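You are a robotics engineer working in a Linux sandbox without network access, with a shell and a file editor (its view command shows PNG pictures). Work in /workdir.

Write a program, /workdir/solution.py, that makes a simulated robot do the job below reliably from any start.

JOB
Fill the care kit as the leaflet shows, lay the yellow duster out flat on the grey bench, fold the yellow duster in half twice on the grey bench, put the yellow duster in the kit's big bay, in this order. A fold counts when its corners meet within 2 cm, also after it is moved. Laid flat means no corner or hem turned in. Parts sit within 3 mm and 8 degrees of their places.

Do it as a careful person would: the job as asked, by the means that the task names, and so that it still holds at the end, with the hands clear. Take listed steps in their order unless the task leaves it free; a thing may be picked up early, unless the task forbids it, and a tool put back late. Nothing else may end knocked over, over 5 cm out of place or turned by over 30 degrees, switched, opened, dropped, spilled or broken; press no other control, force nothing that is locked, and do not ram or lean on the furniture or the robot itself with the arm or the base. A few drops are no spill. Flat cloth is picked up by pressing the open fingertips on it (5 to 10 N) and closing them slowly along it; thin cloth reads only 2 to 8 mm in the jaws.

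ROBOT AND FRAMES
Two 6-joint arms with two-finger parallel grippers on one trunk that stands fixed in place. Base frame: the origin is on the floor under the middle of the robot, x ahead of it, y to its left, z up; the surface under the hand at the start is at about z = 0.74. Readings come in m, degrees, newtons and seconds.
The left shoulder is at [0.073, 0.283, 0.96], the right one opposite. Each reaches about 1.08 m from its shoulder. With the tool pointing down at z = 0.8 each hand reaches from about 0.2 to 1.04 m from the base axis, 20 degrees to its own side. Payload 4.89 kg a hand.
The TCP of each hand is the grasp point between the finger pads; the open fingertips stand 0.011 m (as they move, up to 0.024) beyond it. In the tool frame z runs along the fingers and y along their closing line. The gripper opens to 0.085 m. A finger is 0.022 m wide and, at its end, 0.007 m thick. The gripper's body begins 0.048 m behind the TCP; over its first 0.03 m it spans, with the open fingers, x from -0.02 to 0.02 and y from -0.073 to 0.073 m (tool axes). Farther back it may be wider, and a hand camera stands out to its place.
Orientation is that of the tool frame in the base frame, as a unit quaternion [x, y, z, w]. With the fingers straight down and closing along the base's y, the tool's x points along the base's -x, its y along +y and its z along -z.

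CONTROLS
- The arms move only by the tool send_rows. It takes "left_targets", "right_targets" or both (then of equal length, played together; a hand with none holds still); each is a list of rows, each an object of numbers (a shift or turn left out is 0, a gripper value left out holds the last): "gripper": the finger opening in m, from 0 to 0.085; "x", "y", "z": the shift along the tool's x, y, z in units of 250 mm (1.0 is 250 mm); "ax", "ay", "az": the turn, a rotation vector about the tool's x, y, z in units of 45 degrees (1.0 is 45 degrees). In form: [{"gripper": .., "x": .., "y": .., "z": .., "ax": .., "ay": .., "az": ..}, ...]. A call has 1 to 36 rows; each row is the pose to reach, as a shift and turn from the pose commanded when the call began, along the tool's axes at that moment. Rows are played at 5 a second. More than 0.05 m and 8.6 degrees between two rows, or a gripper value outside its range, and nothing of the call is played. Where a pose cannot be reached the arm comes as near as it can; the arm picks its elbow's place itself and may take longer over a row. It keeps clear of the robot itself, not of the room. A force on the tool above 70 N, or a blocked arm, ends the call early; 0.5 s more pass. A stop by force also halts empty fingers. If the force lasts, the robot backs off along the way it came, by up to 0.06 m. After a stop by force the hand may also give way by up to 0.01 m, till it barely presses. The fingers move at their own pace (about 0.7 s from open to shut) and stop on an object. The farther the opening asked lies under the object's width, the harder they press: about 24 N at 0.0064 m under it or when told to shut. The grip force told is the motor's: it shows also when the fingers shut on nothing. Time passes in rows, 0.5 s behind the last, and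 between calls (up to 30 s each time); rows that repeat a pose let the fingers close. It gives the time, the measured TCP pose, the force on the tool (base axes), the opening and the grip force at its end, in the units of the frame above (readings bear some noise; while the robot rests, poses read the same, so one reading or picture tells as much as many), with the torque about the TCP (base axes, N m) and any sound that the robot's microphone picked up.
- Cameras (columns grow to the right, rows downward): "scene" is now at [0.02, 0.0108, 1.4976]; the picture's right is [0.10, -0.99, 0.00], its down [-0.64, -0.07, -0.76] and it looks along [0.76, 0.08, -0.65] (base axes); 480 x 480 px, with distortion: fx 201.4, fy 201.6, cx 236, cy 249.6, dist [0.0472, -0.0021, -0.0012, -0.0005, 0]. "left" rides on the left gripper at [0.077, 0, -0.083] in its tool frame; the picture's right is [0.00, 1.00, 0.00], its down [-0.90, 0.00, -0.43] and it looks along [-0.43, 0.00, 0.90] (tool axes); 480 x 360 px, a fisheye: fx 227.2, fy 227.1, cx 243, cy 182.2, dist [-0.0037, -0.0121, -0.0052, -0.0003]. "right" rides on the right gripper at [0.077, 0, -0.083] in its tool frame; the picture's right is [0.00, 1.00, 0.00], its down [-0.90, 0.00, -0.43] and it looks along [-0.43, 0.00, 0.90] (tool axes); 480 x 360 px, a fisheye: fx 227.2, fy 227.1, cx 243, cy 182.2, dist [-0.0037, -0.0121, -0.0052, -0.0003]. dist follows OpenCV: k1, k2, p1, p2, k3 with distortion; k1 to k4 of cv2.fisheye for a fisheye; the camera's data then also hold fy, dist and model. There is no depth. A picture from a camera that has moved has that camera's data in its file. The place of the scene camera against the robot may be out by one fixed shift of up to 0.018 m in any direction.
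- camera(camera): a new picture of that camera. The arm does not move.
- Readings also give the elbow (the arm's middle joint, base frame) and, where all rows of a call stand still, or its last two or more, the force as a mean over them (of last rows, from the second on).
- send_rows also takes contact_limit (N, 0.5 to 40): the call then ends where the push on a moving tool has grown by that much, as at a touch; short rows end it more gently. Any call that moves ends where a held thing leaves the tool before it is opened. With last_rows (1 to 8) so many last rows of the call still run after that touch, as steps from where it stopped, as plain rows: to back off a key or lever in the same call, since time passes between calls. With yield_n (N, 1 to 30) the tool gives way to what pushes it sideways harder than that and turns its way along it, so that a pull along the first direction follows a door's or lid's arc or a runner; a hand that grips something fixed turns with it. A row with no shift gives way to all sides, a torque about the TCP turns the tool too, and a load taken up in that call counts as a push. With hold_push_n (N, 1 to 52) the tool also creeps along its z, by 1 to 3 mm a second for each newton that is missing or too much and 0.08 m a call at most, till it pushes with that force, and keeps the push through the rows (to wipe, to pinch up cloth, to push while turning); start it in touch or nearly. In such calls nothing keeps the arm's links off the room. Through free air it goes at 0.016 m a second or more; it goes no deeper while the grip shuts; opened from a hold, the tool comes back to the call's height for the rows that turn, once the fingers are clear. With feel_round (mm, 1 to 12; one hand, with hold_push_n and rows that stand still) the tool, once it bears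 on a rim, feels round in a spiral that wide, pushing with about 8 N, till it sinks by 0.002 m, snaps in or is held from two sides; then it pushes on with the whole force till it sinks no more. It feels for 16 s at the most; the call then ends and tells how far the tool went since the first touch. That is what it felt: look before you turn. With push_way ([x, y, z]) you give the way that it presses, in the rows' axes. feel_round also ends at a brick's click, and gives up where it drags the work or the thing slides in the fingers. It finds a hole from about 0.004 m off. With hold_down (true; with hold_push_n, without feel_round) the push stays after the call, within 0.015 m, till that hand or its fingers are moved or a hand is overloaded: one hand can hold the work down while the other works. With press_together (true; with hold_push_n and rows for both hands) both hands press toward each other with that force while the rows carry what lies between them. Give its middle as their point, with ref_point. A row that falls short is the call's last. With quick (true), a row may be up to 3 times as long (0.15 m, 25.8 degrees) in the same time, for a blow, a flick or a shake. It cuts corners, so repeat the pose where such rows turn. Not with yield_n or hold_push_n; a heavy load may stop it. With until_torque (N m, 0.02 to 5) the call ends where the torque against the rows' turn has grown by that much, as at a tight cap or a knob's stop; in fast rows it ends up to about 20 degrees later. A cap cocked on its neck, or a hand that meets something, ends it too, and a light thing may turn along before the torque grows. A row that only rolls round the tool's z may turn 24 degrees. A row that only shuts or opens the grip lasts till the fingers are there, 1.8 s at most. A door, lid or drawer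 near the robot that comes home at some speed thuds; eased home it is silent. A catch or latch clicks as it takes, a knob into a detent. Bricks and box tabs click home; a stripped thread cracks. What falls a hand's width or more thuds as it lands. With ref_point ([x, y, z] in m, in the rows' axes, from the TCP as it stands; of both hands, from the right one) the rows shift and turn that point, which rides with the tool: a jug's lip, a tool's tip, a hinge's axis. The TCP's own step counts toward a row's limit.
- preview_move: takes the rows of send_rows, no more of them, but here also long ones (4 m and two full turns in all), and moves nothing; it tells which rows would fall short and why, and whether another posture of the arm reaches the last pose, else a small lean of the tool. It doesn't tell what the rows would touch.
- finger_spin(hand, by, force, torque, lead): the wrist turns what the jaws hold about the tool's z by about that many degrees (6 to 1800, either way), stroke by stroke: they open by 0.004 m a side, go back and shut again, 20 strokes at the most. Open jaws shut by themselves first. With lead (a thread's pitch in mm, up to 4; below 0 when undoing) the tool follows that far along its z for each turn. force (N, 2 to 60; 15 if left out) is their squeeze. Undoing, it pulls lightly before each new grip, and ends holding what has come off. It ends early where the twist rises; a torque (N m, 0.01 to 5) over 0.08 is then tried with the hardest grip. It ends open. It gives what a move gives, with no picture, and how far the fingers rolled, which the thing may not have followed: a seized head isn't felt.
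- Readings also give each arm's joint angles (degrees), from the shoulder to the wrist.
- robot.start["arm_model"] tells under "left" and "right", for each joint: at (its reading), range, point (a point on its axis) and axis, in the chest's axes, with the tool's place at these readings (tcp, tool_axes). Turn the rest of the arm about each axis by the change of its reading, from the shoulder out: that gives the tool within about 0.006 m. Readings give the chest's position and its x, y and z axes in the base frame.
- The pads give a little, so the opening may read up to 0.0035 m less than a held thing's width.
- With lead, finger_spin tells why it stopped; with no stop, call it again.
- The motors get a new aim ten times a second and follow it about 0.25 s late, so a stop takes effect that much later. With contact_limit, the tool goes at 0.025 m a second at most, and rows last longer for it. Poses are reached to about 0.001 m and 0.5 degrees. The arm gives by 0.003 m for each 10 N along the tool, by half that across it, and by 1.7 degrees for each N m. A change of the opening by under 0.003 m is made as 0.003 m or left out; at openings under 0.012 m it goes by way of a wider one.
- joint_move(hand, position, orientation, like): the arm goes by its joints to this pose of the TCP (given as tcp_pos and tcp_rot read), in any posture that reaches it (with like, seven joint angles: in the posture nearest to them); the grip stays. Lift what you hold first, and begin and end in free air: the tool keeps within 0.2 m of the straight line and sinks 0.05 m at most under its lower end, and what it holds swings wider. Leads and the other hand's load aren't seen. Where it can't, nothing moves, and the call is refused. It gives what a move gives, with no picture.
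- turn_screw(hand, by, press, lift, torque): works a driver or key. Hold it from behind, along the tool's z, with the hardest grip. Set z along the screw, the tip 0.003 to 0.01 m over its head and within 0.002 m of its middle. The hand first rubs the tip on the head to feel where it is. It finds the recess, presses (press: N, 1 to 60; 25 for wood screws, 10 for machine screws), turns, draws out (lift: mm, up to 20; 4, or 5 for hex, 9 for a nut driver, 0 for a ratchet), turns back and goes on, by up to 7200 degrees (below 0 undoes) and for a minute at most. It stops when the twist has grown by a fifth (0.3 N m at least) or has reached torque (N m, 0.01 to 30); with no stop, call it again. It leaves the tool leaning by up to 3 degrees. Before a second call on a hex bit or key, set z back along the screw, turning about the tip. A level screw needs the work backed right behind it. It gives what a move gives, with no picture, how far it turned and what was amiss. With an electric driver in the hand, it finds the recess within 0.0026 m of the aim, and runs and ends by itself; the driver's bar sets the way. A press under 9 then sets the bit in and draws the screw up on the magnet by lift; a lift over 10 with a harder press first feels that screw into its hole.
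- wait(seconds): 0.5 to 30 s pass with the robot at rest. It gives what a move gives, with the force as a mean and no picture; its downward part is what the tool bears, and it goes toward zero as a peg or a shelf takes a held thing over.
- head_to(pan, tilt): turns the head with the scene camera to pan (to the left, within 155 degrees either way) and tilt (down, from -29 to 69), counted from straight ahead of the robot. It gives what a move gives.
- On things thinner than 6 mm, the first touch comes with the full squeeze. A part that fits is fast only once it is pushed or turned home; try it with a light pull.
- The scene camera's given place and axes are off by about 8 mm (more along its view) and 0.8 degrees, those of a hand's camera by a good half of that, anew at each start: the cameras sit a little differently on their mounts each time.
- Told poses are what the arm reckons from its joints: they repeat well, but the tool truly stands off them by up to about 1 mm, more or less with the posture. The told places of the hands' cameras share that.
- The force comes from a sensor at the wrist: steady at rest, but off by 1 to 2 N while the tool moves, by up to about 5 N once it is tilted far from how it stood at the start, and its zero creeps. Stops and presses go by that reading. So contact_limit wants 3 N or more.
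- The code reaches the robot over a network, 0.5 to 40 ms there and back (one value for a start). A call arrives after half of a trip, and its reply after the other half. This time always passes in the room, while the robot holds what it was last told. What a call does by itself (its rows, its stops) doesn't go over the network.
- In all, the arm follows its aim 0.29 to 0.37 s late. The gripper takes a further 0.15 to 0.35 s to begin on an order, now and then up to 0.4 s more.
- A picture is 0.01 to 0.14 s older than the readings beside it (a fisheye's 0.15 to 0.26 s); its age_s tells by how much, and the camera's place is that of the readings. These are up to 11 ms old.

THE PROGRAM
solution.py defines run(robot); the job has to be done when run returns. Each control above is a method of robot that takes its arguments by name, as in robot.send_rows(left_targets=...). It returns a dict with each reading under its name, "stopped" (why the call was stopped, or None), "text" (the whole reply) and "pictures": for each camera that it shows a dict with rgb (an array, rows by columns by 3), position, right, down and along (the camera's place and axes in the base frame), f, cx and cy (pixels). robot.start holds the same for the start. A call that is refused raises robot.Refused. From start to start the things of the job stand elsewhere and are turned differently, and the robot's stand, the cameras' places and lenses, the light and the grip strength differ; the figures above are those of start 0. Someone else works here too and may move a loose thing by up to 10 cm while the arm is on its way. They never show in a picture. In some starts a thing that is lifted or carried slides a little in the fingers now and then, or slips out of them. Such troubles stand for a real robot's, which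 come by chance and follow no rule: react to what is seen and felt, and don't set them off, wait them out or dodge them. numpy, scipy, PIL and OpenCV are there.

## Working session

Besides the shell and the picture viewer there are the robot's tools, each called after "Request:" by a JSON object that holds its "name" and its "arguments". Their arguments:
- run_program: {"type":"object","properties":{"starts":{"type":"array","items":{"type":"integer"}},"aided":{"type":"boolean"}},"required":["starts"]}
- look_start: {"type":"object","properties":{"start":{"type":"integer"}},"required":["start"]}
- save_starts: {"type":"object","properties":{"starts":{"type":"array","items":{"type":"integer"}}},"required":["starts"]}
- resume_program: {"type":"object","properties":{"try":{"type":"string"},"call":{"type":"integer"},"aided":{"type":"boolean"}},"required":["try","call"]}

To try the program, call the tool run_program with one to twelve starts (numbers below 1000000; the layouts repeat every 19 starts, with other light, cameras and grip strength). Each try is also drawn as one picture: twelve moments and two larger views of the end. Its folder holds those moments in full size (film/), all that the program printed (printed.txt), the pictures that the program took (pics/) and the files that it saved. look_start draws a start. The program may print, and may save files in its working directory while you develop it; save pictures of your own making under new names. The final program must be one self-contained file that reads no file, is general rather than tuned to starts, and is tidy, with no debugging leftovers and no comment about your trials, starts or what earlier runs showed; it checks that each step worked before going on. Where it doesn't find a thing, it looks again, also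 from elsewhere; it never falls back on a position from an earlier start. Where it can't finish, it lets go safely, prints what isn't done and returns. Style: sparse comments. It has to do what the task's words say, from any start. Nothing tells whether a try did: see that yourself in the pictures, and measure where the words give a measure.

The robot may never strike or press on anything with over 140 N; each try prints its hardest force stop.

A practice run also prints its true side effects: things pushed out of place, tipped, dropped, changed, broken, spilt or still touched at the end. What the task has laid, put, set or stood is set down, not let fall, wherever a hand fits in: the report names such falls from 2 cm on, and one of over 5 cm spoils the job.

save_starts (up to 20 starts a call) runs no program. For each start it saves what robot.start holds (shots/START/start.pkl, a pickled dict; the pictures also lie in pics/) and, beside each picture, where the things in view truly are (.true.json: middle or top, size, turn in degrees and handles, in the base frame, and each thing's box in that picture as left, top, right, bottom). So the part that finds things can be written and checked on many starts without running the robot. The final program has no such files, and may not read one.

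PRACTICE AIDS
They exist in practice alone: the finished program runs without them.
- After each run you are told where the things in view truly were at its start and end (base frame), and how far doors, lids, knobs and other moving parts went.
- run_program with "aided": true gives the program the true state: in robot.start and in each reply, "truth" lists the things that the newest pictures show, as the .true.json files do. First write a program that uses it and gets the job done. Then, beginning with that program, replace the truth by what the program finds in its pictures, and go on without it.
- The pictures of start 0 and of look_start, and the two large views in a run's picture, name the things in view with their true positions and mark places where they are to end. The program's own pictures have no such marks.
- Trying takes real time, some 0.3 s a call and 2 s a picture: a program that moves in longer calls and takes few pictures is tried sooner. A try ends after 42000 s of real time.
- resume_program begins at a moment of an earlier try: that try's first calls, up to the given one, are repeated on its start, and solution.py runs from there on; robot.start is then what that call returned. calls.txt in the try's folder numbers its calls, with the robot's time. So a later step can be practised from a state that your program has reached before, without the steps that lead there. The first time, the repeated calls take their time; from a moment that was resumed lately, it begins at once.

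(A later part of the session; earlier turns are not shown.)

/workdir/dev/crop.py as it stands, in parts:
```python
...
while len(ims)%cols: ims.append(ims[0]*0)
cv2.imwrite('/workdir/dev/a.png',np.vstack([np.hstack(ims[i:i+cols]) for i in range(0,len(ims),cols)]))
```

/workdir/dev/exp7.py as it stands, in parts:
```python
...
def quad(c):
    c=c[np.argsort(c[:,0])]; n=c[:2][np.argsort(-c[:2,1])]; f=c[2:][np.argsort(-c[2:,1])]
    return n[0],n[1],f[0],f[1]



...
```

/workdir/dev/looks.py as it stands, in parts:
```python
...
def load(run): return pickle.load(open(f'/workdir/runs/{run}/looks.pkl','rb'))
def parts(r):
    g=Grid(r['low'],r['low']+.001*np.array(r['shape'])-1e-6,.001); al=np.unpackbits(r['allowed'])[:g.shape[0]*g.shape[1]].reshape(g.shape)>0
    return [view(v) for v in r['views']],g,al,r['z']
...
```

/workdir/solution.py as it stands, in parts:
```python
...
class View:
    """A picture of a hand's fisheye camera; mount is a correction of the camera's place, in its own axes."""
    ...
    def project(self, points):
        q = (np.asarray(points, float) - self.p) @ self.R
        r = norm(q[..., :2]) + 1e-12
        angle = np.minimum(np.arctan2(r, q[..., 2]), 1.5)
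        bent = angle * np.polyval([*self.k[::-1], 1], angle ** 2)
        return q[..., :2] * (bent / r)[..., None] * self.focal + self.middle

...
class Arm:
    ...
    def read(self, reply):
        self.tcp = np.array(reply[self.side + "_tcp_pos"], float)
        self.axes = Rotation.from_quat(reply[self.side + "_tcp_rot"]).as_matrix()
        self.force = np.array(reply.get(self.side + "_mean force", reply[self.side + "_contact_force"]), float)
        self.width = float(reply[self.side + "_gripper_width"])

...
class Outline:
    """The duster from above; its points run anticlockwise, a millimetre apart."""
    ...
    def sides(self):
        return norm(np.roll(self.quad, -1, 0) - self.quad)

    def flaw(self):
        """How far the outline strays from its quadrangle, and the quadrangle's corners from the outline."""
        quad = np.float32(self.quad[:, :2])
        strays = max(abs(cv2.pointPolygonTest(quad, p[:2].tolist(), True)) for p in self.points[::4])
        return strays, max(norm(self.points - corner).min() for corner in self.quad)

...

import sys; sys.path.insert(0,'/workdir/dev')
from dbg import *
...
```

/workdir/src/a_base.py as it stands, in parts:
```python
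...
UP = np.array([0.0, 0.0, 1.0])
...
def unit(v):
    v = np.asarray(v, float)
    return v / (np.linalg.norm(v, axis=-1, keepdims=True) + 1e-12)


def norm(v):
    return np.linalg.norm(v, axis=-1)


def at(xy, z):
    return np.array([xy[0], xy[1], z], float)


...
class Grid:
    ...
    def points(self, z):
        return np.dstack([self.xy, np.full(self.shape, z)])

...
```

```bash
cd /workdir; cat > dev/cz.py <<'E'
import sys,pickle,numpy as np,cv2
exec(open('/workdir/solution.py').read().split('import sys; sys.path')[0])
# cz.py run stage start... : rectified close crops round the true corners
def mk(v):
    w=View.__new__(View); w.rgb,w.p,w.R,w.focal,w.middle,w.k,w.hand=v; return w
ims=[]
for s in sys.argv[3:]:
    R=[r for r in pickle.load(open(f'/workdir/runs/{sys.argv[1]}_start{s}/looks.pkl','rb')) if r['stage']==sys.argv[2]][-1]
    C=np.array(R['true'][0]); c=np.median(C,0) if sys.argv[2]!='fold' else C[np.argmax(C[:,0])]
    row=[]
    for v in (R['views']*2)[:2]:
        w=mk(v); uv=w.project(c).astype(int); im=cv2.getRectSubPix(w.rgb,(50,50),tuple(map(float,uv))); im=cv2.resize(im,None,fx=5,fy=5,interpolation=cv2.INTER_CUBIC)
        for q in C: cv2.circle(im,tuple(((w.project(q)-uv+25)*5).astype(int).tolist()),2,(255,0,255),-1)
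        cv2.putText(im,s,(5,15),0,.5,(0,255,0),1); row.append(im)
    ims.append(np.vstack(row))
cv2.imwrite('/workdir/dev/a.png',np.hstack(ims)[...,::-1])
E
python3 dev/cz.py 053 fold_again 2 12 15 16 3; ls runs/053_start17/pics | head -40; sed -n 1,79p src/b1_fit.py
```

```text
000_left.json
000_left.png
000_right.json
000_right.png
000_scene.json
000_scene.png
002_left.json
002_left.png
003_right.json
003_right.png
006_left.json
006_left.png
008_left.json
008_left.png
011_left.json
011_left.png
013_left.json
013_left.png
018_right.json
018_right.png
021_right.json
021_right.png
024_right.json
024_right.png
026_right.json
026_right.png
029_left.json
029_left.png
030_right.json
030_right.png
032_left.json
032_left.png
035_left.json
035_left.png
038_left.json
038_left.png
040_left.json
040_left.png
045_right.json
045_right.png


# ---------------------------------------------------------------- fitting models to pictures

def edge_offsets(view, points, tangents, reach):
    """For points on edges: the pixels to the edge in the picture, their change per metre, and the edge's strength."""
    uv = view.project(points)
    change = (view.project(points[:, None] + 1e-4 * np.eye(3)) - uv[:, None]) / 1e-4
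    along = unit(np.einsum("nk,nkj->nj", tangents, change))
    across = along[:, ::-1] * [1, -1]
    slope = np.einsum("nkj,nj->nk", change, across)
    steps = np.arange(-14, 14.1, 0.5)
    line = uv[:, None] + steps[:, None] * across[:, None]
    profile = np.sqrt(sum(pick(view.colour, line + s * along[:, None]) for s in (-1, 0, 1)) / 3)
    jump = profile[:, 4:] - profile[:, :-4]
    strength = np.hypot(0.6 * jump.mean(-1), norm(jump - jump.mean(-1, keepdims=True)))
    before, here, after = strength[:, :-2], strength[:, 1:-1], strength[:, 2:]
    steps = steps[3:-3]
    window = 0.8 + reach * norm(slope)
    peaks = ((here >= before) & (here > after)) * np.sqrt(here) * np.exp(-0.5 * (steps / window[:, None]) ** 2)
    best = np.arange(len(uv)), peaks.argmax(1)
    offset = steps[best[1]] + 0.25 * (before - after)[best] / np.minimum((before - 2 * here + after)[best], -1e-6)
    seen = pick(view.clear, uv) * pick(view.clear, uv + offset[:, None] * across) > 0.99
    return offset, slope, here[best] * seen * (peaks[best] > 0), seen


def fit(things, views, others=(), reaches=(0.005, 0.004, 0.003, 0.002, 0.001, 0.001), mount=None):
    """Moves the things (and the camera's mount, if given) until their edges lie on those in the views."""
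    size = 6 * len(things) + 6
    priors = [thing.prior() for thing in things]
    for reach in reaches:
        rows, offsets, weights, owners = [], [], [], []
        for view, (k, thing) in itertools.product(views, enumerate(things)):
            points, tangents = thing.edges(view.p)
            for other in (*things, *others):
                shown = ~other.hides(points, view.p)
                points, tangents = points[shown], tangents[shown]
            offset, slope, strength, seen = edge_offsets(view, points, tangents, reach)
            row = np.zeros((len(points), size))
            row[:, 6 * k:6 * k + 6] = np.hstack([slope, np.cross(points - thing.p, slope)])
            if mount is not None:
                row[:, -6:] = -np.hstack([slope @ view.R, np.cross(points - view.p, slope) @ view.R])
            rows.append(row[seen])
            offsets.append(offset[seen])
            weights.append(np.clip(strength[seen] / 0.06 - 0.25, 0, 1))
            owners.append(np.full(seen.sum(), k))
        rows, offsets, weights, owners = map(np.concatenate, (rows, offsets, weights, owners))
        stiffness, pull = np.zeros((size, size)), np.zeros(size)
        for k, (thing, (p, R, matrix)) in enumerate(zip(things, priors)):
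            stiffness[6 * k:6 * k + 6, 6 * k:6 * k + 6] = matrix
            pull[6 * k:6 * k + 6] = matrix @ np.hstack([p - thing.p, rotvec(R @ thing.R.T)])
        stiffness[-6:, -6:] = np.diag(np.array([0.002, 0.002, 0.003, 0.005, 0.005, 0.005]) ** -2)
        pull[-6:] = 0 if mount is None else -stiffness[-6:, -6:] @ mount
        step = np.zeros(size)
        for scale in np.geomspace(1200 * reach, 0.4 + 250 * reach, 5):
            weighted = rows.T * weights / (1 + ((offsets - rows @ step) / scale) ** 2) ** 2
            step = np.linalg.solve(weighted @ rows + stiffness, weighted @ offsets + pull)
        for k, thing in enumerate(things):
            thing.p = thing.p + step[6 * k:6 * k + 3]
            thing.R = Rotation.from_rotvec(step[6 * k + 3:6 * k + 6]).as_matrix() @ thing.R
            thing.seen = int((owners == k).sum())
            thing.sharp = (weights * (abs(offsets - rows @ step) < 1.1))[owners == k].sum() / (thing.seen + 5)
        if mount is not None:
            mount += step[-6:]
            for view in views:
                view.remount(mount)


def ring(radius, spacing=0.003):
    angles = np.linspace(0, 2 * np.pi, max(8, int(2 * np.pi * radius / spacing)), endpoint=False)
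    return np.stack([np.cos(angles), np.sin(angles), 0 * angles], -1)


def rectangle(low, high, spacing=0.008):
    """Points and tangents along a level rectangle's sides."""
    corners = np.array([at(low, 0), [high[0], low[1], 0], at(high, 0), [low[0], high[1], 0]])
    sides = [(np.linspace(a, b, int(norm(b - a) / spacing))[1:-1], unit(b - a))
             for a, b in zip(corners, np.roll(corners, -1, 0))]
    return np.vstack([p for p, _ in sides]), np.vstack([np.tile(t, (len(p), 1)) for p, t in sides])
```

View /workdir/dev/a.png

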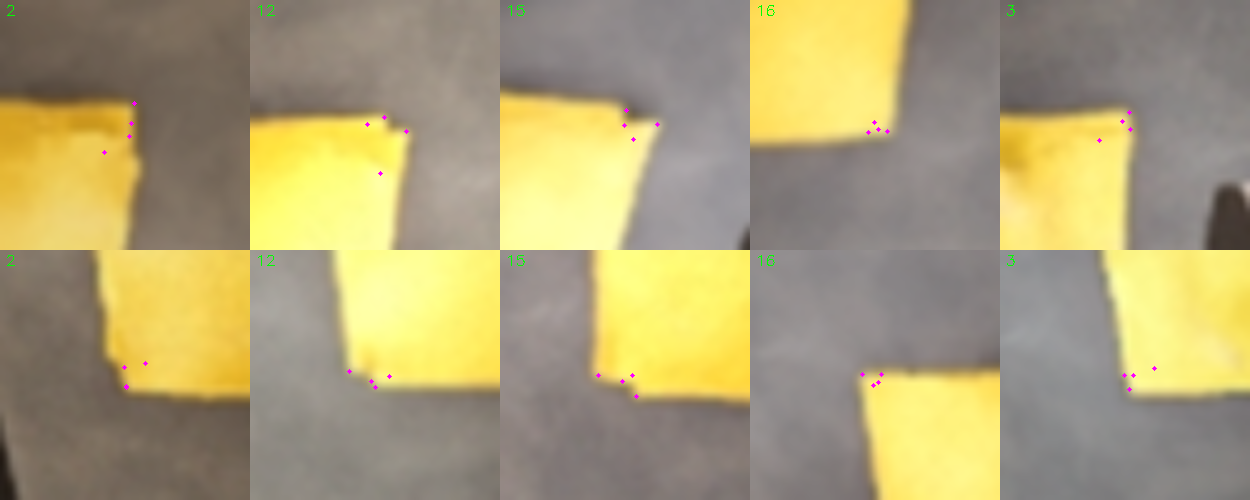

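```bash
cd /workdir; cat dev/looks.py | head -30; python3 dev/looks.py 053 6 0.3 2:4_13 6:4_10 25:3_8 16:2_6; for s in 2 6 25 16; do grep "LOOK spread" runs/053_start$s/log.txt | awk 'NR>3' | sed 's/.*open//' | cut -c1-150; echo; done
```

```text
from off import *
def view(t):
    rgb,p,R,f,m,k,hand=t
    return View(dict(rgb=rgb,position=p,right=R[:,0],down=R[:,1],along=R[:,2],f=f[0],fy=f[1],cx=m[0],cy=m[1],dist=k),hand,np.zeros(6))
def load(run): return pickle.load(open(f'/workdir/runs/{run}/looks.pkl','rb'))
def parts(r):
    g=Grid(r['low'],r['low']+.001*np.array(r['shape'])-1e-6,.001); al=np.unpackbits(r['allowed'])[:g.shape[0]*g.shape[1]].reshape(g.shape)>0
    return [view(v) for v in r['views']],g,al,r['z']
def pict(r,sc=.5,label='',crop=(0,440,90,570),marks=True):
    vs,g,al,z=parts(r)
    im=np.dstack([g.mosaic(vs,[v.rgb[...,c].astype(np.float32) for v in vs],z)[0] for c in range(3)]).clip(0,255).astype(np.uint8)
    px=lambda p:tuple(int(v) for v in ((np.asarray(p[:2])-g.low)/g.cell)[::-1])
    if marks:
        try:
            o=Outline(vs,g,al,z); cv2.polylines(im,[np.array([px(c) for c in o.points[::3]])],True,(0,0,255),1)
            for k,m in o.tips():
                if m>.1: cv2.circle(im,px(o.points[k]),int(4+10*m),(0,255,255),2)
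        except Trouble: pass
        for p in r.get('spots',[]): cv2.circle(im,px(p),7,(255,0,0),-1)
        for p in r['true'][0]: cv2.drawMarker(im,px(p),(255,0,255),cv2.MARKER_CROSS,16,3)
    im=im[crop[0]:crop[1],crop[2]:crop[3]]
    im=cv2.resize(np.ascontiguousarray(im[::-1,::-1]),None,fx=sc,fy=sc,interpolation=cv2.INTER_AREA)
    cv2.putText(im,'%s %d %s %.2f'%(label,r['n'],r['stage'][:6],r['true'][1]),(2,12),0,.42,(255,255,255),1)
    return im
if __name__=='__main__':
    # looks.py prefix cols scale start:a-b ...
    ims=[]
    for a in sys.argv[4:]:
        s,_,ks=a.partition(':'); R=load(f'{sys.argv[1]}_start{s}')
        idx=range(len(R)) if not ks else [k for q in ks.split(',') for k in (range(int(q.split('_')[0]),int(q.split('_')[1])+1) if '_' in q else [int(q)])]
 0.72 whole 1 sides [319.4, 299.0, 269.1, 197.3] flaw [15.4, 19.1] true [261.2, 301.0, 137.4, 290.7, 360.3, 341.5] top 0.779 
 0.97 whole 1 sides [317.3, 321.4, 302.3, 305.7] flaw [9.6, 7.3] true [307.3, 316.1, 311.2, 294.4, 430.1, 438.5] top 0.762 
 0.92 whole 1 sides [319.6, 287.6, 314.5, 293.6] flaw [4.0, 4.9] true [311.1, 254.4, 314.0, 284.2, 428.2, 395.7] top 0.757 
 0.88 whole 1 sides [315.7, 248.6, 322.0, 300.8] flaw [9.8, 4.8] true [313.9, 224.8, 316.1, 281.3, 426.7, 377.7] top 0.768 
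 0.93 whole 1 sides [319.9, 286.3, 315.8, 297.9] flaw [4.0, 4.9] true [307.0, 256.5, 314.0, 283.1, 427.4, 394.2] top 0.756 
 0.88 whole 1 sides [313.8, 266.4, 313.7, 298.0] flaw [10.6, 12.7] true [299.4, 245.5, 314.0, 298.3, 439.8, 375.0] top 0.758 
 0.98 whole 1 sides [320.5, 309.8, 313.5, 311.5] flaw [10.2, 14.8] true [300.8, 293.7, 314.0, 310.1, 448.4, 412.3] top 0.752 
 0.98 whole 1 sides [312.5, 317.5, 319.9, 318.9] flaw [5.5, 8.1] true [311.3, 307.1, 318.0, 316.0, 451.1, 434.2] top 0.749 
 0.98 whole 1 sides [310.7, 318.8, 318.9, 316.9] flaw [5.7, 8.5] true [310.0, 311.1, 317.0, 316.0, 446.2, 440.5] top 0.747 
 0.98 whole 1 sides [313.6, 316.9, 319.2, 320.4] flaw [3.7, 6.7] true [312.1, 310.0, 315.0, 317.0, 446.9, 439.8] top 0.747 
 0.5 whole 0 sides [153.4, 292.3, 153.7, 290.8] flaw [5.7, 7.9] true [315.7, 12.3, 314.7, 11.8, 321.3, 309.5] top 0.759 
 0.98 whole 1 sides [311.9, 310.4, 316.9, 317.4] flaw [6.9, 6.0] true [309.0, 310.4, 310.0, 308.3, 445.7, 429.4] top 0.751 

 0.89 whole 1 sides [320.4, 282.9, 299.9, 287.2] flaw [5.9, 6.8] true [257.8, 313.0, 267.7, 298.0, 406.1, 399.6] top 0.765 
 0.97 whole 1 sides [321.7, 313.7, 303.4, 312.4] flaw [10.4, 14.2] true [310.4, 307.4, 289.3, 299.0, 436.8, 414.7] top 0.767 
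 0.87 whole 1 sides [315.8, 276.9, 320.4, 282.0] flaw [15.3, 21.8] true [298.0, 274.0, 291.3, 273.3, 420.0, 382.2] top 0.768 
 0.89 whole 0 sides [311.6, 283.6, 301.5, 314.3] flaw [17.8, 17.6] true [301.6, 304.3, 291.2, 267.0, 435.1, 383.8] top 0.767 
 0.97 whole 1 sides [319.4, 299.1, 317.3, 322.7] flaw [14.3, 20.3] true [314.2, 308.2, 292.6, 293.1, 440.6, 411.0] top 0.766 
 0.98 whole 1 sides [321.5, 296.0, 317.2, 324.4] flaw [14.2, 20.3] true [315.1, 312.1, 292.7, 291.6, 436.3, 418.3] top 0.766 
 1.0 whole 1 sides [307.5, 318.2, 325.2, 318.8] flaw [6.4, 5.1] true [314.0, 318.0, 311.1, 312.1, 447.6, 439.8] top 0.755 

 0.99 whole 1 sides [311.0, 317.3, 321.3, 318.2] flaw [6.2, 10.2] true [313.7, 304.1, 314.1, 316.1, 447.1, 435.2] top 0.752 
 0.97 whole 1 sides [317.9, 327.4, 317.2, 286.1] flaw [19.0, 17.6] true [292.3, 258.0, 314.1, 314.9, 434.1, 396.8] top 0.757 
 1.0 whole 1 sides [310.3, 318.8, 322.6, 318.6] flaw [6.1, 8.6] true [314.5, 303.0, 315.0, 316.0, 446.3, 436.5] top 0.752 
 0.98 whole 1 sides [315.4, 319.6, 317.3, 298.0] flaw [9.9, 13.4] true [310.5, 291.3, 311.1, 314.4, 436.6, 430.9] top 0.756 
 1.0 whole 1 sides [311.5, 318.0, 320.4, 316.5] flaw [4.6, 7.5] true [312.3, 303.0, 313.0, 315.0, 444.8, 434.2] top 0.751 

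 0.92 whole 1 sides [315.3, 312.4, 320.1, 277.1] flaw [8.7, 6.4] true [312.1, 293.3, 281.5, 315.0, 403.1, 444.9] top 0.767 
 0.86 whole 1 sides [319.6, 267.6, 316.2, 277.3] flaw [9.0, 7.3] true [269.0, 311.0, 276.0, 314.1, 411.2, 418.1] top 0.764 
 0.98 whole 1 sides [312.4, 317.4, 320.4, 319.8] flaw [3.0, 4.1] true [314.0, 318.0, 314.0, 314.0, 446.9, 444.1] top 0.747 
```

View /workdir/dev/a.png

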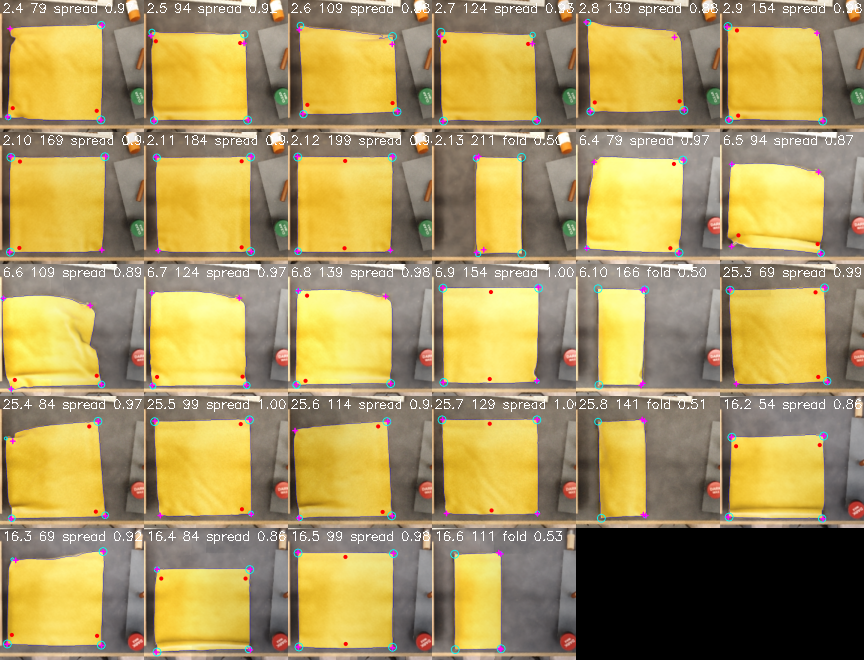

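```bash
cd /workdir; grep -h " front " runs/036_start*/log.txt runs/053_start*/log.txt runs/034_start*/log.txt | sed 's/.*\] \([0-9.]* board [0-9.]*\) .*/\1/' | tr '\n' ';'; echo; grep " front " runs/036_start17/log.txt | cut -c1-200; grep -c "survey:" runs/0[35][346]_start*/log.txt | grep -v ":0"; cat > dev/lc.py <<'E'
from looks import *
import glob
def local(o,lo=8,hi=55):
    out=[]
    for k,c in enumerate(o.quad):
        lines=[]
        for e in (o.quad[(k+1)%4],o.quad[k-1]):
            u=unit(e-c); d=o.points-c; t=d@u; n=abs(d@np.cross(UP,u)); P=o.points[(t>lo/1000)&(t<hi/1000)&(n<np.minimum(t,.025))]
            nn=np.cross(UP,u); lines.append([*nn[:2],np.mean(P@nn)])
        L=np.array(lines); out.append(at(np.linalg.solve(L[:,:2],L[:,2]),c[2]))
    return np.array(out)
E={}
for d in sorted(glob.glob('/workdir/runs/053_start*/looks.pkl')):
    R=pickle.load(open(d,'rb'))
    for i,r in enumerate(R):
        if not(r['stage']=='fold' or r['stage']=='spread' and r['true'][1]>=.98): continue
        o=Outline(*parts(r)); C=np.array(r['true'][0])
        if r['stage']=='spread' and (min(o.sides())<.298 or max(o.flaw())>.009): continue
        for nm,Q in (('quad',o.quad),('l55',local(o)),('l35',local(o,10,35)),('l25',local(o,8,25))):
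            for k,q in enumerate(Q):
                near=C[norm((C-q)[:,:2])<.04]
                if not len(near): continue
                ux,uy=(unit(o.quad[k]-o.quad[j]) for j in ((3-k),k^1))
                E.setdefault((r['stage'],nm,'near' if k<2 else 'far'),[]).append([((near-q)@ux).max(),((near-q)@uy).max()])
for k,v in sorted(E.items()): print(k,len(v),(np.mean(v,0)*1000).round(1),(np.std(v,0)*1000).round(1))
E
cd dev; python3 lc.py; python3 looks.py 053 3 0.8 6:-1 >/dev/null 2>&1; python3 - <<'E'
import cv2,glob,numpy as np
fs=sorted(glob.glob('/workdir/runs/053_start17/pics/*right.png'))[2:6]+sorted(glob.glob('/workdir/runs/053_start6/pics/*left.png'))[-1:]+sorted(glob.glob('/workdir/runs/053_start3/pics/*left.png'))[-1:]
ims=[cv2.imread(f) for f in fs]; cv2.imwrite('/workdir/dev/a.png',cv2.resize(np.vstack([np.hstack(ims[:3]),np.hstack(ims[3:])]),None,fx=.85,fy=.85,interpolation=cv2.INTER_AREA))
E
```

```text
0.97 board 0.8;0.97 board 0.87;0.97 board 0.79;0.95 board 0.89;0.98 board 0.94;0.97 board 0.95;0.96 board 0.88;0.97 board 0.86;0.98 board 0.93;0.97 board 0.86;0.97 board 0.94;0.95 board 0.84;0.97 board 0.8;0.96 board 0.84;0.97 board 0.87;0.95 board 0.9;0.97 board 0.92;0.98 board 0.94;0.96 board 0.88;0.98 board 0.87;0.96 board 0.84;0.96 board 0.89;0.97 board 0.87;0.95 board 0.89;0.96 board 0.86;0.98 board 0.94;0.97 board 0.94;0.94 board 0.9;0.97 board 0.92;0.97 board 0.86;0.98 board 0.94;0.97 board 0.87;0.95 board 0.84;
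[42 81s 89r] front 0.505 tray [0.7052 0.2349 0.762 ] 0.97 board 0.79 leaflet [ 1.0031 -0.1357  0.74  ] 8 0.98 [1.0, -0.134, 0.873] [2.1, 0.2, 1.9, -1.1, 11.2, 1.6] [5.4, 1.5, 8.1, -2.5, 5.9, -1.4]
runs/036_start17/log.txt:1
runs/053_start17/log.txt:4
('fold', 'l25', 'far') 12 [-0.4 -1.8] [1.6 1.4]
('fold', 'l25', 'near') 12 [-0.8 -1.6] [2.3 1. ]
('fold', 'l35', 'far') 12 [-0.5 -1.8] [1.4 1.4]
('fold', 'l35', 'near') 12 [-1.  -1.8] [2.1 1.2]
('fold', 'l55', 'far') 12 [-0.4 -1.9] [1.3 1.4]
('fold', 'l55', 'near') 12 [-0.8 -2.2] [2.1 1.6]
('fold', 'quad', 'far') 12 [-0.5 -3.2] [1.2 1.7]
('fold', 'quad', 'near') 12 [-0.9 -3.8] [1.9 2.6]
('spread', 'l25', 'far') 30 [-0.8 -0.9] [1.2 1.6]
('spread', 'l25', 'near') 30 [-1.9 -0.9] [1.6 1.3]
('spread', 'l35', 'far') 30 [-0.7 -1. ] [1.4 1.6]
('spread', 'l35', 'near') 30 [-2.1 -0.8] [1.7 1.7]
('spread', 'l55', 'far') 30 [-0.7 -1.3] [1.4 1.8]
('spread', 'l55', 'near') 30 [-2.3 -0.9] [1.8 2. ]
('spread', 'quad', 'far') 30 [-0.5 -1.8] [1.7 2.4]
('spread', 'quad', 'near') 30 [-3.4 -1.5] [2.4 2.5]
```

View /workdir/dev/a.png

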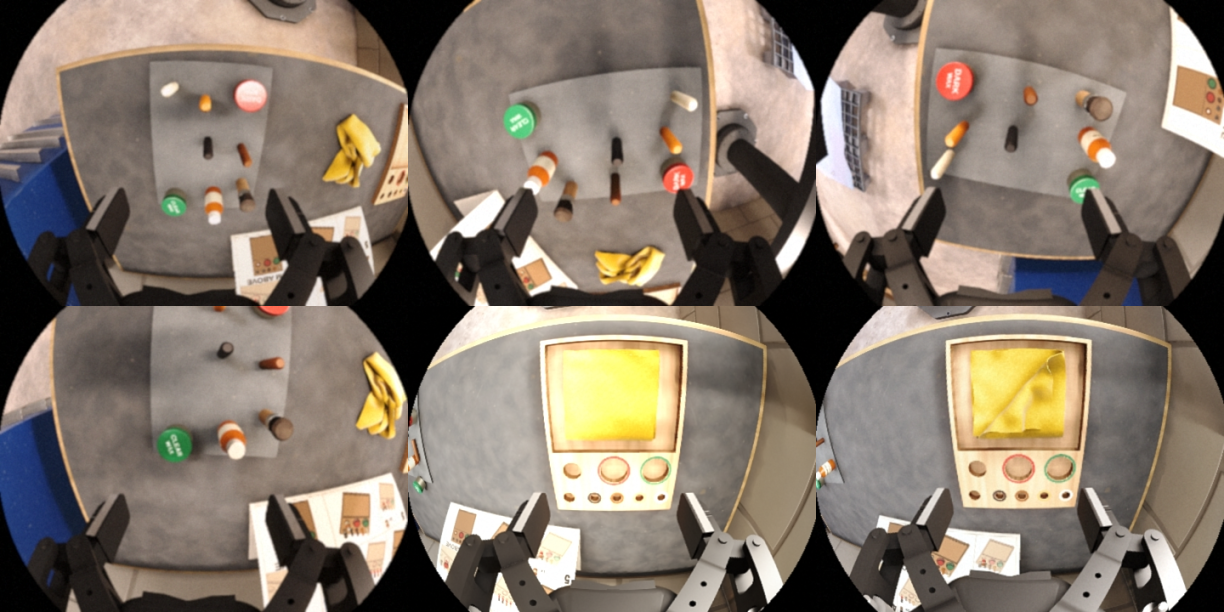

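```bash
cd /workdir && wc -l src/*.py && cat src/a_base.py
```

```text
  386 src/a_base.py
   79 src/b1_fit.py
  198 src/b2_parts.py
  123 src/b3_tray.py
  179 src/b4_scene.py
  387 src/b5_kit.py
  109 src/c1_outline.py
  379 src/c2_duster.py
 1840 total
"""Fills the care kit, then spreads the duster, folds it twice and lays it in the big bay."""
import functools
import itertools

import cv2
import numpy as np
from scipy.ndimage import gaussian_filter1d, minimum_filter1d
from scipy.spatial.transform import Rotation

BENCH = 0.74
UP = np.array([0.0, 0.0, 1.0])
OPEN = 0.085
CORNERS = np.array(list(itertools.product((-1, 1), repeat=3)))


class Trouble(Exception):
    """A step did not go as planned."""


class Lost(Exception):
    """A thing of the job cannot be found any more."""


# ---------------------------------------------------------------- geometry

def unit(v):
    v = np.asarray(v, float)
    return v / (np.linalg.norm(v, axis=-1, keepdims=True) + 1e-12)


def norm(v):
    return np.linalg.norm(v, axis=-1)


def at(xy, z):
    return np.array([xy[0], xy[1], z], float)


def heading(v):
    return float(np.degrees(np.arctan2(v[1], v[0])))


def toward(degrees):
    return np.array([np.cos(np.radians(degrees)), np.sin(np.radians(degrees)), 0.0])


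def wrap(degrees, period=360):
    return (degrees + period / 2) % period - period / 2


def turn(axis, degrees):
    return Rotation.from_rotvec(unit(axis) * np.radians(degrees)).as_matrix()


def aligning(a, b):
    """The least turn that takes direction a to b."""
    return turn(np.cross(a, b), heading([a @ b, norm(np.cross(a, b))]))


def rotvec(R):
    return Rotation.from_matrix(R).as_rotvec()


def down(yaw=0.0, pitch=0.0):
    """Tool pointing down; at yaw 0 it closes along y, and pitch tips the fingers away from the camera."""
    return turn(UP, yaw) @ turn([0, 1, 0], 180 - pitch)


def fingertip(opening):
    """How far the fingertips stand beyond the TCP."""
    return 0.0571 * np.sqrt(1 - ((opening / 2 - 0.0048) / 0.0571) ** 2) - 0.0322


@functools.lru_cache(64)
def hand_boxes(opening):
    """Boxes (middles, half sizes) that fill the gripper, in the tool frame."""
    half, tip = opening / 2, fingertip(opening)
    finger = [(0.011, half, half + 0.0075, tip - 0.038, tip),
              (0.011, half, half + 0.015, tip - 0.045, tip - 0.018),
              (0.02, half - 0.004, half + 0.031, tip - 0.075, tip - 0.04),
              (0.02, 0, 0.05 + 0.55 * half, -0.11, -0.062)]
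    boxes = [([-x, a, near], [x, b, far]) for x, *ys, near, far in finger for a, b in (ys, (-ys[1], -ys[0]))]
    boxes += [([-0.032, -0.04, -0.1], [0.032, 0.04, -0.07]), ([-0.045, -0.045, -0.3], [0.045, 0.045, -0.1]),
              ([0.03, -0.025, -0.125], [0.1, 0.025, -0.07]), ([-0.055, -0.03, -0.125], [-0.03, 0.03, -0.077])]
    low, high = np.array(boxes).transpose(1, 0, 2)
    return (low + high) / 2, (high - low) / 2


# ---------------------------------------------------------------- cameras

# From shade to glare: the logarithms of brightness, red over green and green over blue, against the bench's grey.
COLOURS = {
    "cream": [(0.25, 0.08, 0.2), (0.55, 0.04, 0.13), (0.8, -0.03, 0.03), (1.15, -0.06, -0.02)],
    "white": [(0.4, 0.05, 0.06), (0.7, -0.06, -0.06), (1.1, -0.1, -0.07)],
    "orange": [(-0.9, 0.66, 0.75), (-0.2, 0.5, 1.15), (0.15, 0.33, 1.02), (0.5, 0.12, 0.62), (0.7, 0.07, 0.5)],
    "brown": [(-1.3, 0.34, 0.28), (-0.6, 0.58, 0.44), (0.15, 0.34, 0.38)],
    "black": [(-1.7, 0.07, 0.03), (-0.8, 0.12, 0.05), (-0.35, 0.12, 0.05)],
    "tan": [(-0.7, 0.35, 0.33), (-0.1, 0.27, 0.4), (0.3, 0.18, 0.33), (0.6, 0.07, 0.21)],
    "steel": [(-0.5, 0.04, 0.08), (0.35, 0.04, 0.09)],
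    "bristle": [(-1.4, 0.1, 0.07), (-0.5, 0.17, 0.13), (0.15, 0.12, 0.13)],
    "green": [(-0.9, -0.6, 0.42), (-0.1, -0.86, 0.42), (0.3, -0.5, 0.23), (0.7, -0.2, 0.06)],
    "olive": [(-0.9, 0.06, 0.2), (0.05, 0.03, 0.19)],
    "red": [(-0.9, 1, 0.17), (-0.3, 1.25, 0.2), (0.15, 0.68, 0.11), (0.55, 0.27, 0)],
    "amber": [(-0.8, 0.66, 0.5), (-0.3, 0.6, 0.9), (0.1, 0.38, 0.85), (0.45, 0.17, 0.33)],
    "grey": [(-0.9, 0, 0), (0.3, 0, 0)],
}


def pick(image, uv):
    """The image's values at these pixels; 0 outside it."""
    flat = np.asarray(uv, np.float32).reshape(-1, 2)
    padded = np.resize(flat, (len(flat) // 1024 + 1, 1024, 2)) if len(flat) else np.zeros((1, 1, 2), np.float32)
    values = cv2.remap(image, padded, None, cv2.INTER_LINEAR).reshape(-1, *image.shape[2:])
    return values[:len(flat)].reshape(np.shape(uv)[:-1] + image.shape[2:])


class View:
    """A picture of a hand's fisheye camera; mount is a correction of the camera's place, in its own axes."""

    def __init__(self, picture, hand, mount):
        self.rgb = np.asarray(picture["rgb"])
        u, _, v = np.linalg.svd(np.array([picture["right"], picture["down"], picture["along"]], float).T)
        self.told = np.array(picture["position"], float), u @ v
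        self.focal = np.array([picture["f"], picture["fy"]])
        self.middle = np.array([picture["cx"], picture["cy"]])
        self.k = np.array(picture["dist"], float)
        self.hand = hand
        self.remount(mount)
        self.clear = self.unhidden()
        self.colour = self.balanced()
        self.tint = np.log(self.colour + 0.12) @ np.float32([[1 / 3, 1, 0], [1 / 3, -1, 1], [1 / 3, 0, -1]])
        self.matches = {}

    def unhidden(self):
        """1 where the picture shows the room, 0 on the gripper and at the rim."""
        p, R, opening = self.hand
        clear = np.zeros(self.rgb.shape[:2], np.uint8)
        cv2.circle(clear, tuple(self.middle.astype(int).tolist()), int(self.focal[0]), 1, -1)
        for middle, size in list(zip(*hand_boxes(opening)))[:-3]:
            box = p + (middle + CORNERS * (size + 0.002)) @ R.T
            cv2.fillConvexPoly(clear, cv2.convexHull(self.project(box).astype(np.int32)), 0)
        clear[[0, -1]] = clear[:, [0, -1]] = 0
        return cv2.erode(clear, np.ones((3, 3))).astype(np.float32)

    def balanced(self):
        """The picture in units of the bench's grey."""
        rgb = self.rgb.astype(np.float32)
        pixels = cv2.blur(rgb, (5, 5))[self.clear > 0][::7]
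        pixels = pixels[(pixels.max(1) > 35) & (pixels.max(1) < 190)] + 1
        grey = np.ones(3)
        for tolerance in (0.25, 0.15, 0.1):
            tint = pixels / grey
            spread = np.ptp(tint, axis=1) / tint.max(1)
            grey = np.median(pixels[spread <= max(tolerance, np.percentile(spread, 5))], 0)
        return (rgb / grey).astype(np.float32)

    def match(self, name):
        """Near 1 where the picture has this colour."""
        if name not in self.matches:
            scale = np.float32([0.16, 0.05, 0.06]) + np.float32([0, 0.1, 0.12]) * np.abs(COLOURS[name]).max(0)
            keys, tint = np.float32(COLOURS[name] / scale), np.float32(self.tint / scale)
            far = np.inf
            for a, b in zip(keys, keys[1:]):
                share = np.clip((tint - a) @ (b - a) / ((b - a) @ (b - a)), 0, 1)
                far = np.minimum(far, ((tint - a - share[..., None] * (b - a)) ** 2).sum(-1))
            self.matches[name] = np.exp(-0.5 * far)
        return self.matches[name]

    def yellow(self):
        """From 0 to 1 as a pixel goes from the bench's, the wood's or a part's colour to the duster's."""
        _, red, yellow = np.moveaxis(cv2.GaussianBlur(self.tint, (0, 0), 0.7), -1, 0)
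        return np.clip((yellow - 2 * red - 0.12) / 0.2, 0, 1) * (red > -0.25)

    def remount(self, mount):
        p, R = self.told
        self.p = p + R @ mount[:3]
        self.R = R @ Rotation.from_rotvec(mount[3:]).as_matrix()

    def project(self, points):
        q = (np.asarray(points, float) - self.p) @ self.R
        r = norm(q[..., :2]) + 1e-12
        angle = np.minimum(np.arctan2(r, q[..., 2]), 1.5)
        bent = angle * np.polyval([*self.k[::-1], 1], angle ** 2)
        return q[..., :2] * (bent / r)[..., None] * self.focal + self.middle

    def sample(self, image, points):
        return pick(image, self.project(points))


class Grid:
    """A level raster: rows run along x, columns along y."""

    def __init__(self, low, high, cell):
        self.low, self.cell = np.array(low[:2], float), cell
        self.shape = tuple(np.ceil((np.array(high[:2]) - self.low) / cell).astype(int))
        self.xy = self.low + cell * np.stack(np.indices(self.shape), -1)

    def points(self, z):
        return np.dstack([self.xy, np.full(self.shape, z)])

    def place(self, index):
        return self.low + self.cell * np.asarray(index, float)

    def mosaic(self, views, images, z=BENCH):
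        """The images laid on this level, each where its camera is the nearest; and how well a cell is seen."""
        points = self.points(z)
        weights = np.array([(view.sample(view.clear, points) > 0.99) * (0.4 / norm(points - view.p)) ** 8
                            for view in views])
        total = sum(w * view.sample(image, points) for w, view, image in zip(weights, views, images))
        return total / (weights.sum(0) + 1e-9), weights.sum(0)

    def peaks(self, score, count, apart):
        score, found = score.copy(), []
        while len(found) < count and score.max() > 0:
            found.append(self.place(np.unravel_index(np.argmax(score), score.shape)))
            score[norm(self.xy - found[-1]) < apart] = 0
        return found


# ---------------------------------------------------------------- arms

class Arm:
    def __init__(self, side, start):
        self.side = side
        model = start["arm_model"][side]
        joints = np.array(model["point"])
        normal = np.array(model["axis"][1])
        planar = joints - np.outer(joints @ normal, normal)
        self.base = joints[0] + np.array(start["chest position"])
        self.links = norm(planar[3] - planar[1]), norm(planar[4] - planar[3])
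        self.span = sum(self.links)
        along = np.array(model["axis"][6])
        self.wrist = abs((joints[6] - joints[5]) @ model["axis"][5])
        self.offset = (np.array(model["tcp"]) - joints[0]) @ normal
        self.length = abs((np.array(model["tcp"]) - joints[5]) @ along)
        self.sign = np.sign(self.base[1])
        self.parked = at([0.42, 0.38 if self.sign > 0 else -0.68], 1.02), down()
        self.mount = np.zeros(6)
        self.grip = OPEN
        self.read(start)
        self.p, self.R = self.tcp, self.axes

    def read(self, reply):
        self.tcp = np.array(reply[self.side + "_tcp_pos"], float)
        self.axes = Rotation.from_quat(reply[self.side + "_tcp_rot"]).as_matrix()
        self.force = np.array(reply.get(self.side + "_mean force", reply[self.side + "_contact_force"]), float)
        self.width = float(reply[self.side + "_gripper_width"])

    def wrist_joints(self, p, R):
        """Where the wrist's last and first joint are for this pose, and the normal of the arm's plane."""
        last = p - R[:, 2] * self.length
        d = last - self.base
        normal = toward(heading(d) + 90 - np.degrees(np.arcsin(np.clip(self.offset / norm(d[:2]), -1, 1))))
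        return last, last - self.wrist * unit(np.cross(R[:, 2], normal)) - self.offset * normal, normal

    def reaches(self, p, R, spare=0.015):
        _, first, normal = self.wrist_joints(p, R)
        return (0.22 < norm(first - self.base) < self.span - spare and abs(R[:, 2] @ normal) < 0.92
                and abs(self.roll(p, R)) < 168)

    def roll(self, p, R):
        normal = self.wrist_joints(p, R)[2]
        return heading([normal @ R[:, 1], -normal @ R[:, 0]])

    def yaw(self):
        return heading((aligning(self.R[:, 2], -UP) @ self.R)[:, 1]) - 90

    def between(self, start, goal):
        """The turn that it takes, and the poses on the way; the wrist rolls the way that its range allows."""
        (p, R), (q, S) = start[:2], goal[:2]
        axis = np.cross(R[:, 2], S[:, 2])
        tilt = heading([R[:, 2] @ S[:, 2], norm(axis)])
        spin = heading((S[:, 0] @ turn(axis, tilt) @ R)[:2])
        spin += 360 * round((self.roll(p, R) - self.roll(q, S) - spin) / 360)
        return np.hypot(tilt, spin), lambda s: (p + s * (q - p), turn(axis, s * tilt) @ R @ turn(UP, s * spin))

    def leaning(self, p, R, spare=0.02):
        """R, tipped away from the shoulder as far as it takes to reach p."""
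        axis = np.cross(p - self.base, UP)
        for degrees in range(0, 65, 2):
            if norm(self.wrist_joints(p, turn(axis, degrees) @ R)[1] - self.base) < self.span - spare:
                break
        return turn(axis, degrees) @ R

    def balls(self, p, R):
        """Balls (middle, radius) that fill the arm at this pose."""
        last, first, normal = self.wrist_joints(p, R)
        side = np.sign(self.offset) * normal
        upper, fore = self.links
        d = min(norm(first - self.base), self.span)
        ahead = (upper ** 2 - fore ** 2 + d ** 2) / (2 * d)
        way = unit(first - self.base)
        elbow = self.base + ahead * way + np.sqrt(max(upper ** 2 - ahead ** 2, 0)) * unit(UP - way * way[2])
        knee = first + self.offset * normal
        x, y, z = R.T
        limbs = [(self.base + 0.138 * side, elbow + 0.138 * side, 0.065), (elbow, elbow + 0.16 * side, 0.065),
                 (elbow, first, 0.045), (first - 0.02 * side, knee, 0.042),
                 (knee + 0.02 * unit(knee - last), last, 0.042), (last - 0.02 * z, p - 0.1 * z, 0.042),
                 (p - 0.06 * z - 0.055 * y, p - 0.06 * z + 0.055 * y, 0.02), (p - 0.083 * z + 0.075 * x, p - 0.1 * z, 0.025),
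                 (p - 0.06 * z, p + 0.01 * z, 0.018)]
        return (np.concatenate([np.linspace(a, b, 9) for a, b, _ in limbs]),
                np.repeat([radius for *_, radius in limbs], 9))

    def row(self, p, R, grip):
        shift = self.R.T @ (p - self.p) / 0.25
        spin = np.degrees(rotvec(self.R.T @ R)) / 45
        return dict(zip(("x", "y", "z", "ax", "ay", "az", "gripper"), map(float, [*shift, *spin, grip])))


class Rig:
    """Both arms and the cameras, in base coordinates."""

    def __init__(self, robot):
        self.robot = robot
        self.left, self.right = Arm("left", robot.start), Arm("right", robot.start)
        self.arms = self.left, self.right

    def other(self, arm):
        return self.right if arm is self.left else self.left

    def gap(self, poses):
        """The room between the arms at these poses; an arm left out stays where it is."""
        (a, ra), (b, rb) = (arm.balls(*poses.get(arm, (arm.p, arm.R))[:2]) for arm in self.arms)
        return (norm(a[:, None] - b) - ra[:, None] - rb).min()

    def allows(self, arm, p, R, spare=0.008):
        """Whether the arm can take this pose while the other one is parked."""
        other = self.other(arm)
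        return arm.reaches(p, R, spare) and self.gap({arm: (p, R), other: other.parked}) > 0.08

    def play(self, rows, **options):
        """Plays rows of (place, axes, opening) for each arm; tells why they were stopped, if they were."""
        count = len(next(iter(rows.values())))
        for first in range(0, count, 36):
            part = {arm: r[first:first + 36] for arm, r in rows.items()}
            targets = {arm.side + "_targets": [arm.row(*row) for row in r] for arm, r in part.items()}
            reply = self.robot.send_rows(**targets, **options)
            stopped = reply["stopped"]
            for arm in self.arms:
                arm.read(reply)
            for arm, r in part.items():
                arm.p, arm.R, arm.grip = r[-1]
                astray = norm(arm.tcp - arm.p) > 0.012 or norm(rotvec(arm.R.T @ arm.axes)) > 0.08
                rested = len(r) > 2 and norm(r[-1][0] - r[-3][0]) < 1e-6 and norm(arm.force) < 4
                if stopped or astray or rested or "hold_push_n" in options:
                    arm.p, arm.R = arm.tcp, arm.axes
                if astray and not options:
                    stopped = stopped or "the %s hand fell short" % arm.side
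            if stopped:
                return stopped
        return None

    def move(self, routes, speed=0.2, rest=0, **options):
        """Leads each arm through its waypoints (place, axes, opening); what is left out stays as it is."""
        last = {arm: (arm.p, arm.R, arm.grip) for arm in routes}
        rows = {arm: [] for arm in routes}
        for k in range(max(map(len, routes.values()))):
            goal = {}
            for arm, route in routes.items():
                given = (*route[k], None, None)[:3] if k < len(route) else (None,) * 3
                goal[arm] = tuple(old if new is None else new for old, new in zip(last[arm], given))
            ways = {arm: arm.between(last[arm], goal[arm]) for arm in routes}
            steps = max(max(5 * norm(goal[arm][0] - last[arm][0]) / speed, ways[arm][0] / 8) for arm in routes)
            steps = max(1, int(np.ceil(steps - 1e-6)))
            for arm in routes:
                rows[arm] += [(*ways[arm][1](s), goal[arm][2]) for s in np.arange(1, steps + 1) / steps]
            last = goal
        stopped = self.play({arm: r + r[-1:] * rest for arm, r in rows.items()}, **options)
        if stopped and not options:
            raise Trouble(stopped)
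        return stopped

    def go(self, arm, p=None, R=None, grip=None, **options):
        return self.move({arm: [(p, R, grip)]}, **options)

    def settle(self, *arms):
        """Rests, then takes the measured poses as the commanded ones."""
        reply = self.robot.wait(seconds=0.5)
        for arm in self.arms:
            arm.read(reply)
        for arm in arms:
            arm.p, arm.R = arm.tcp, arm.axes

    def look(self, arm):
        reply = self.robot.camera(camera=arm.side)
        return View(reply["pictures"][arm.side], (arm.tcp, arm.axes, arm.width), arm.mount)
```

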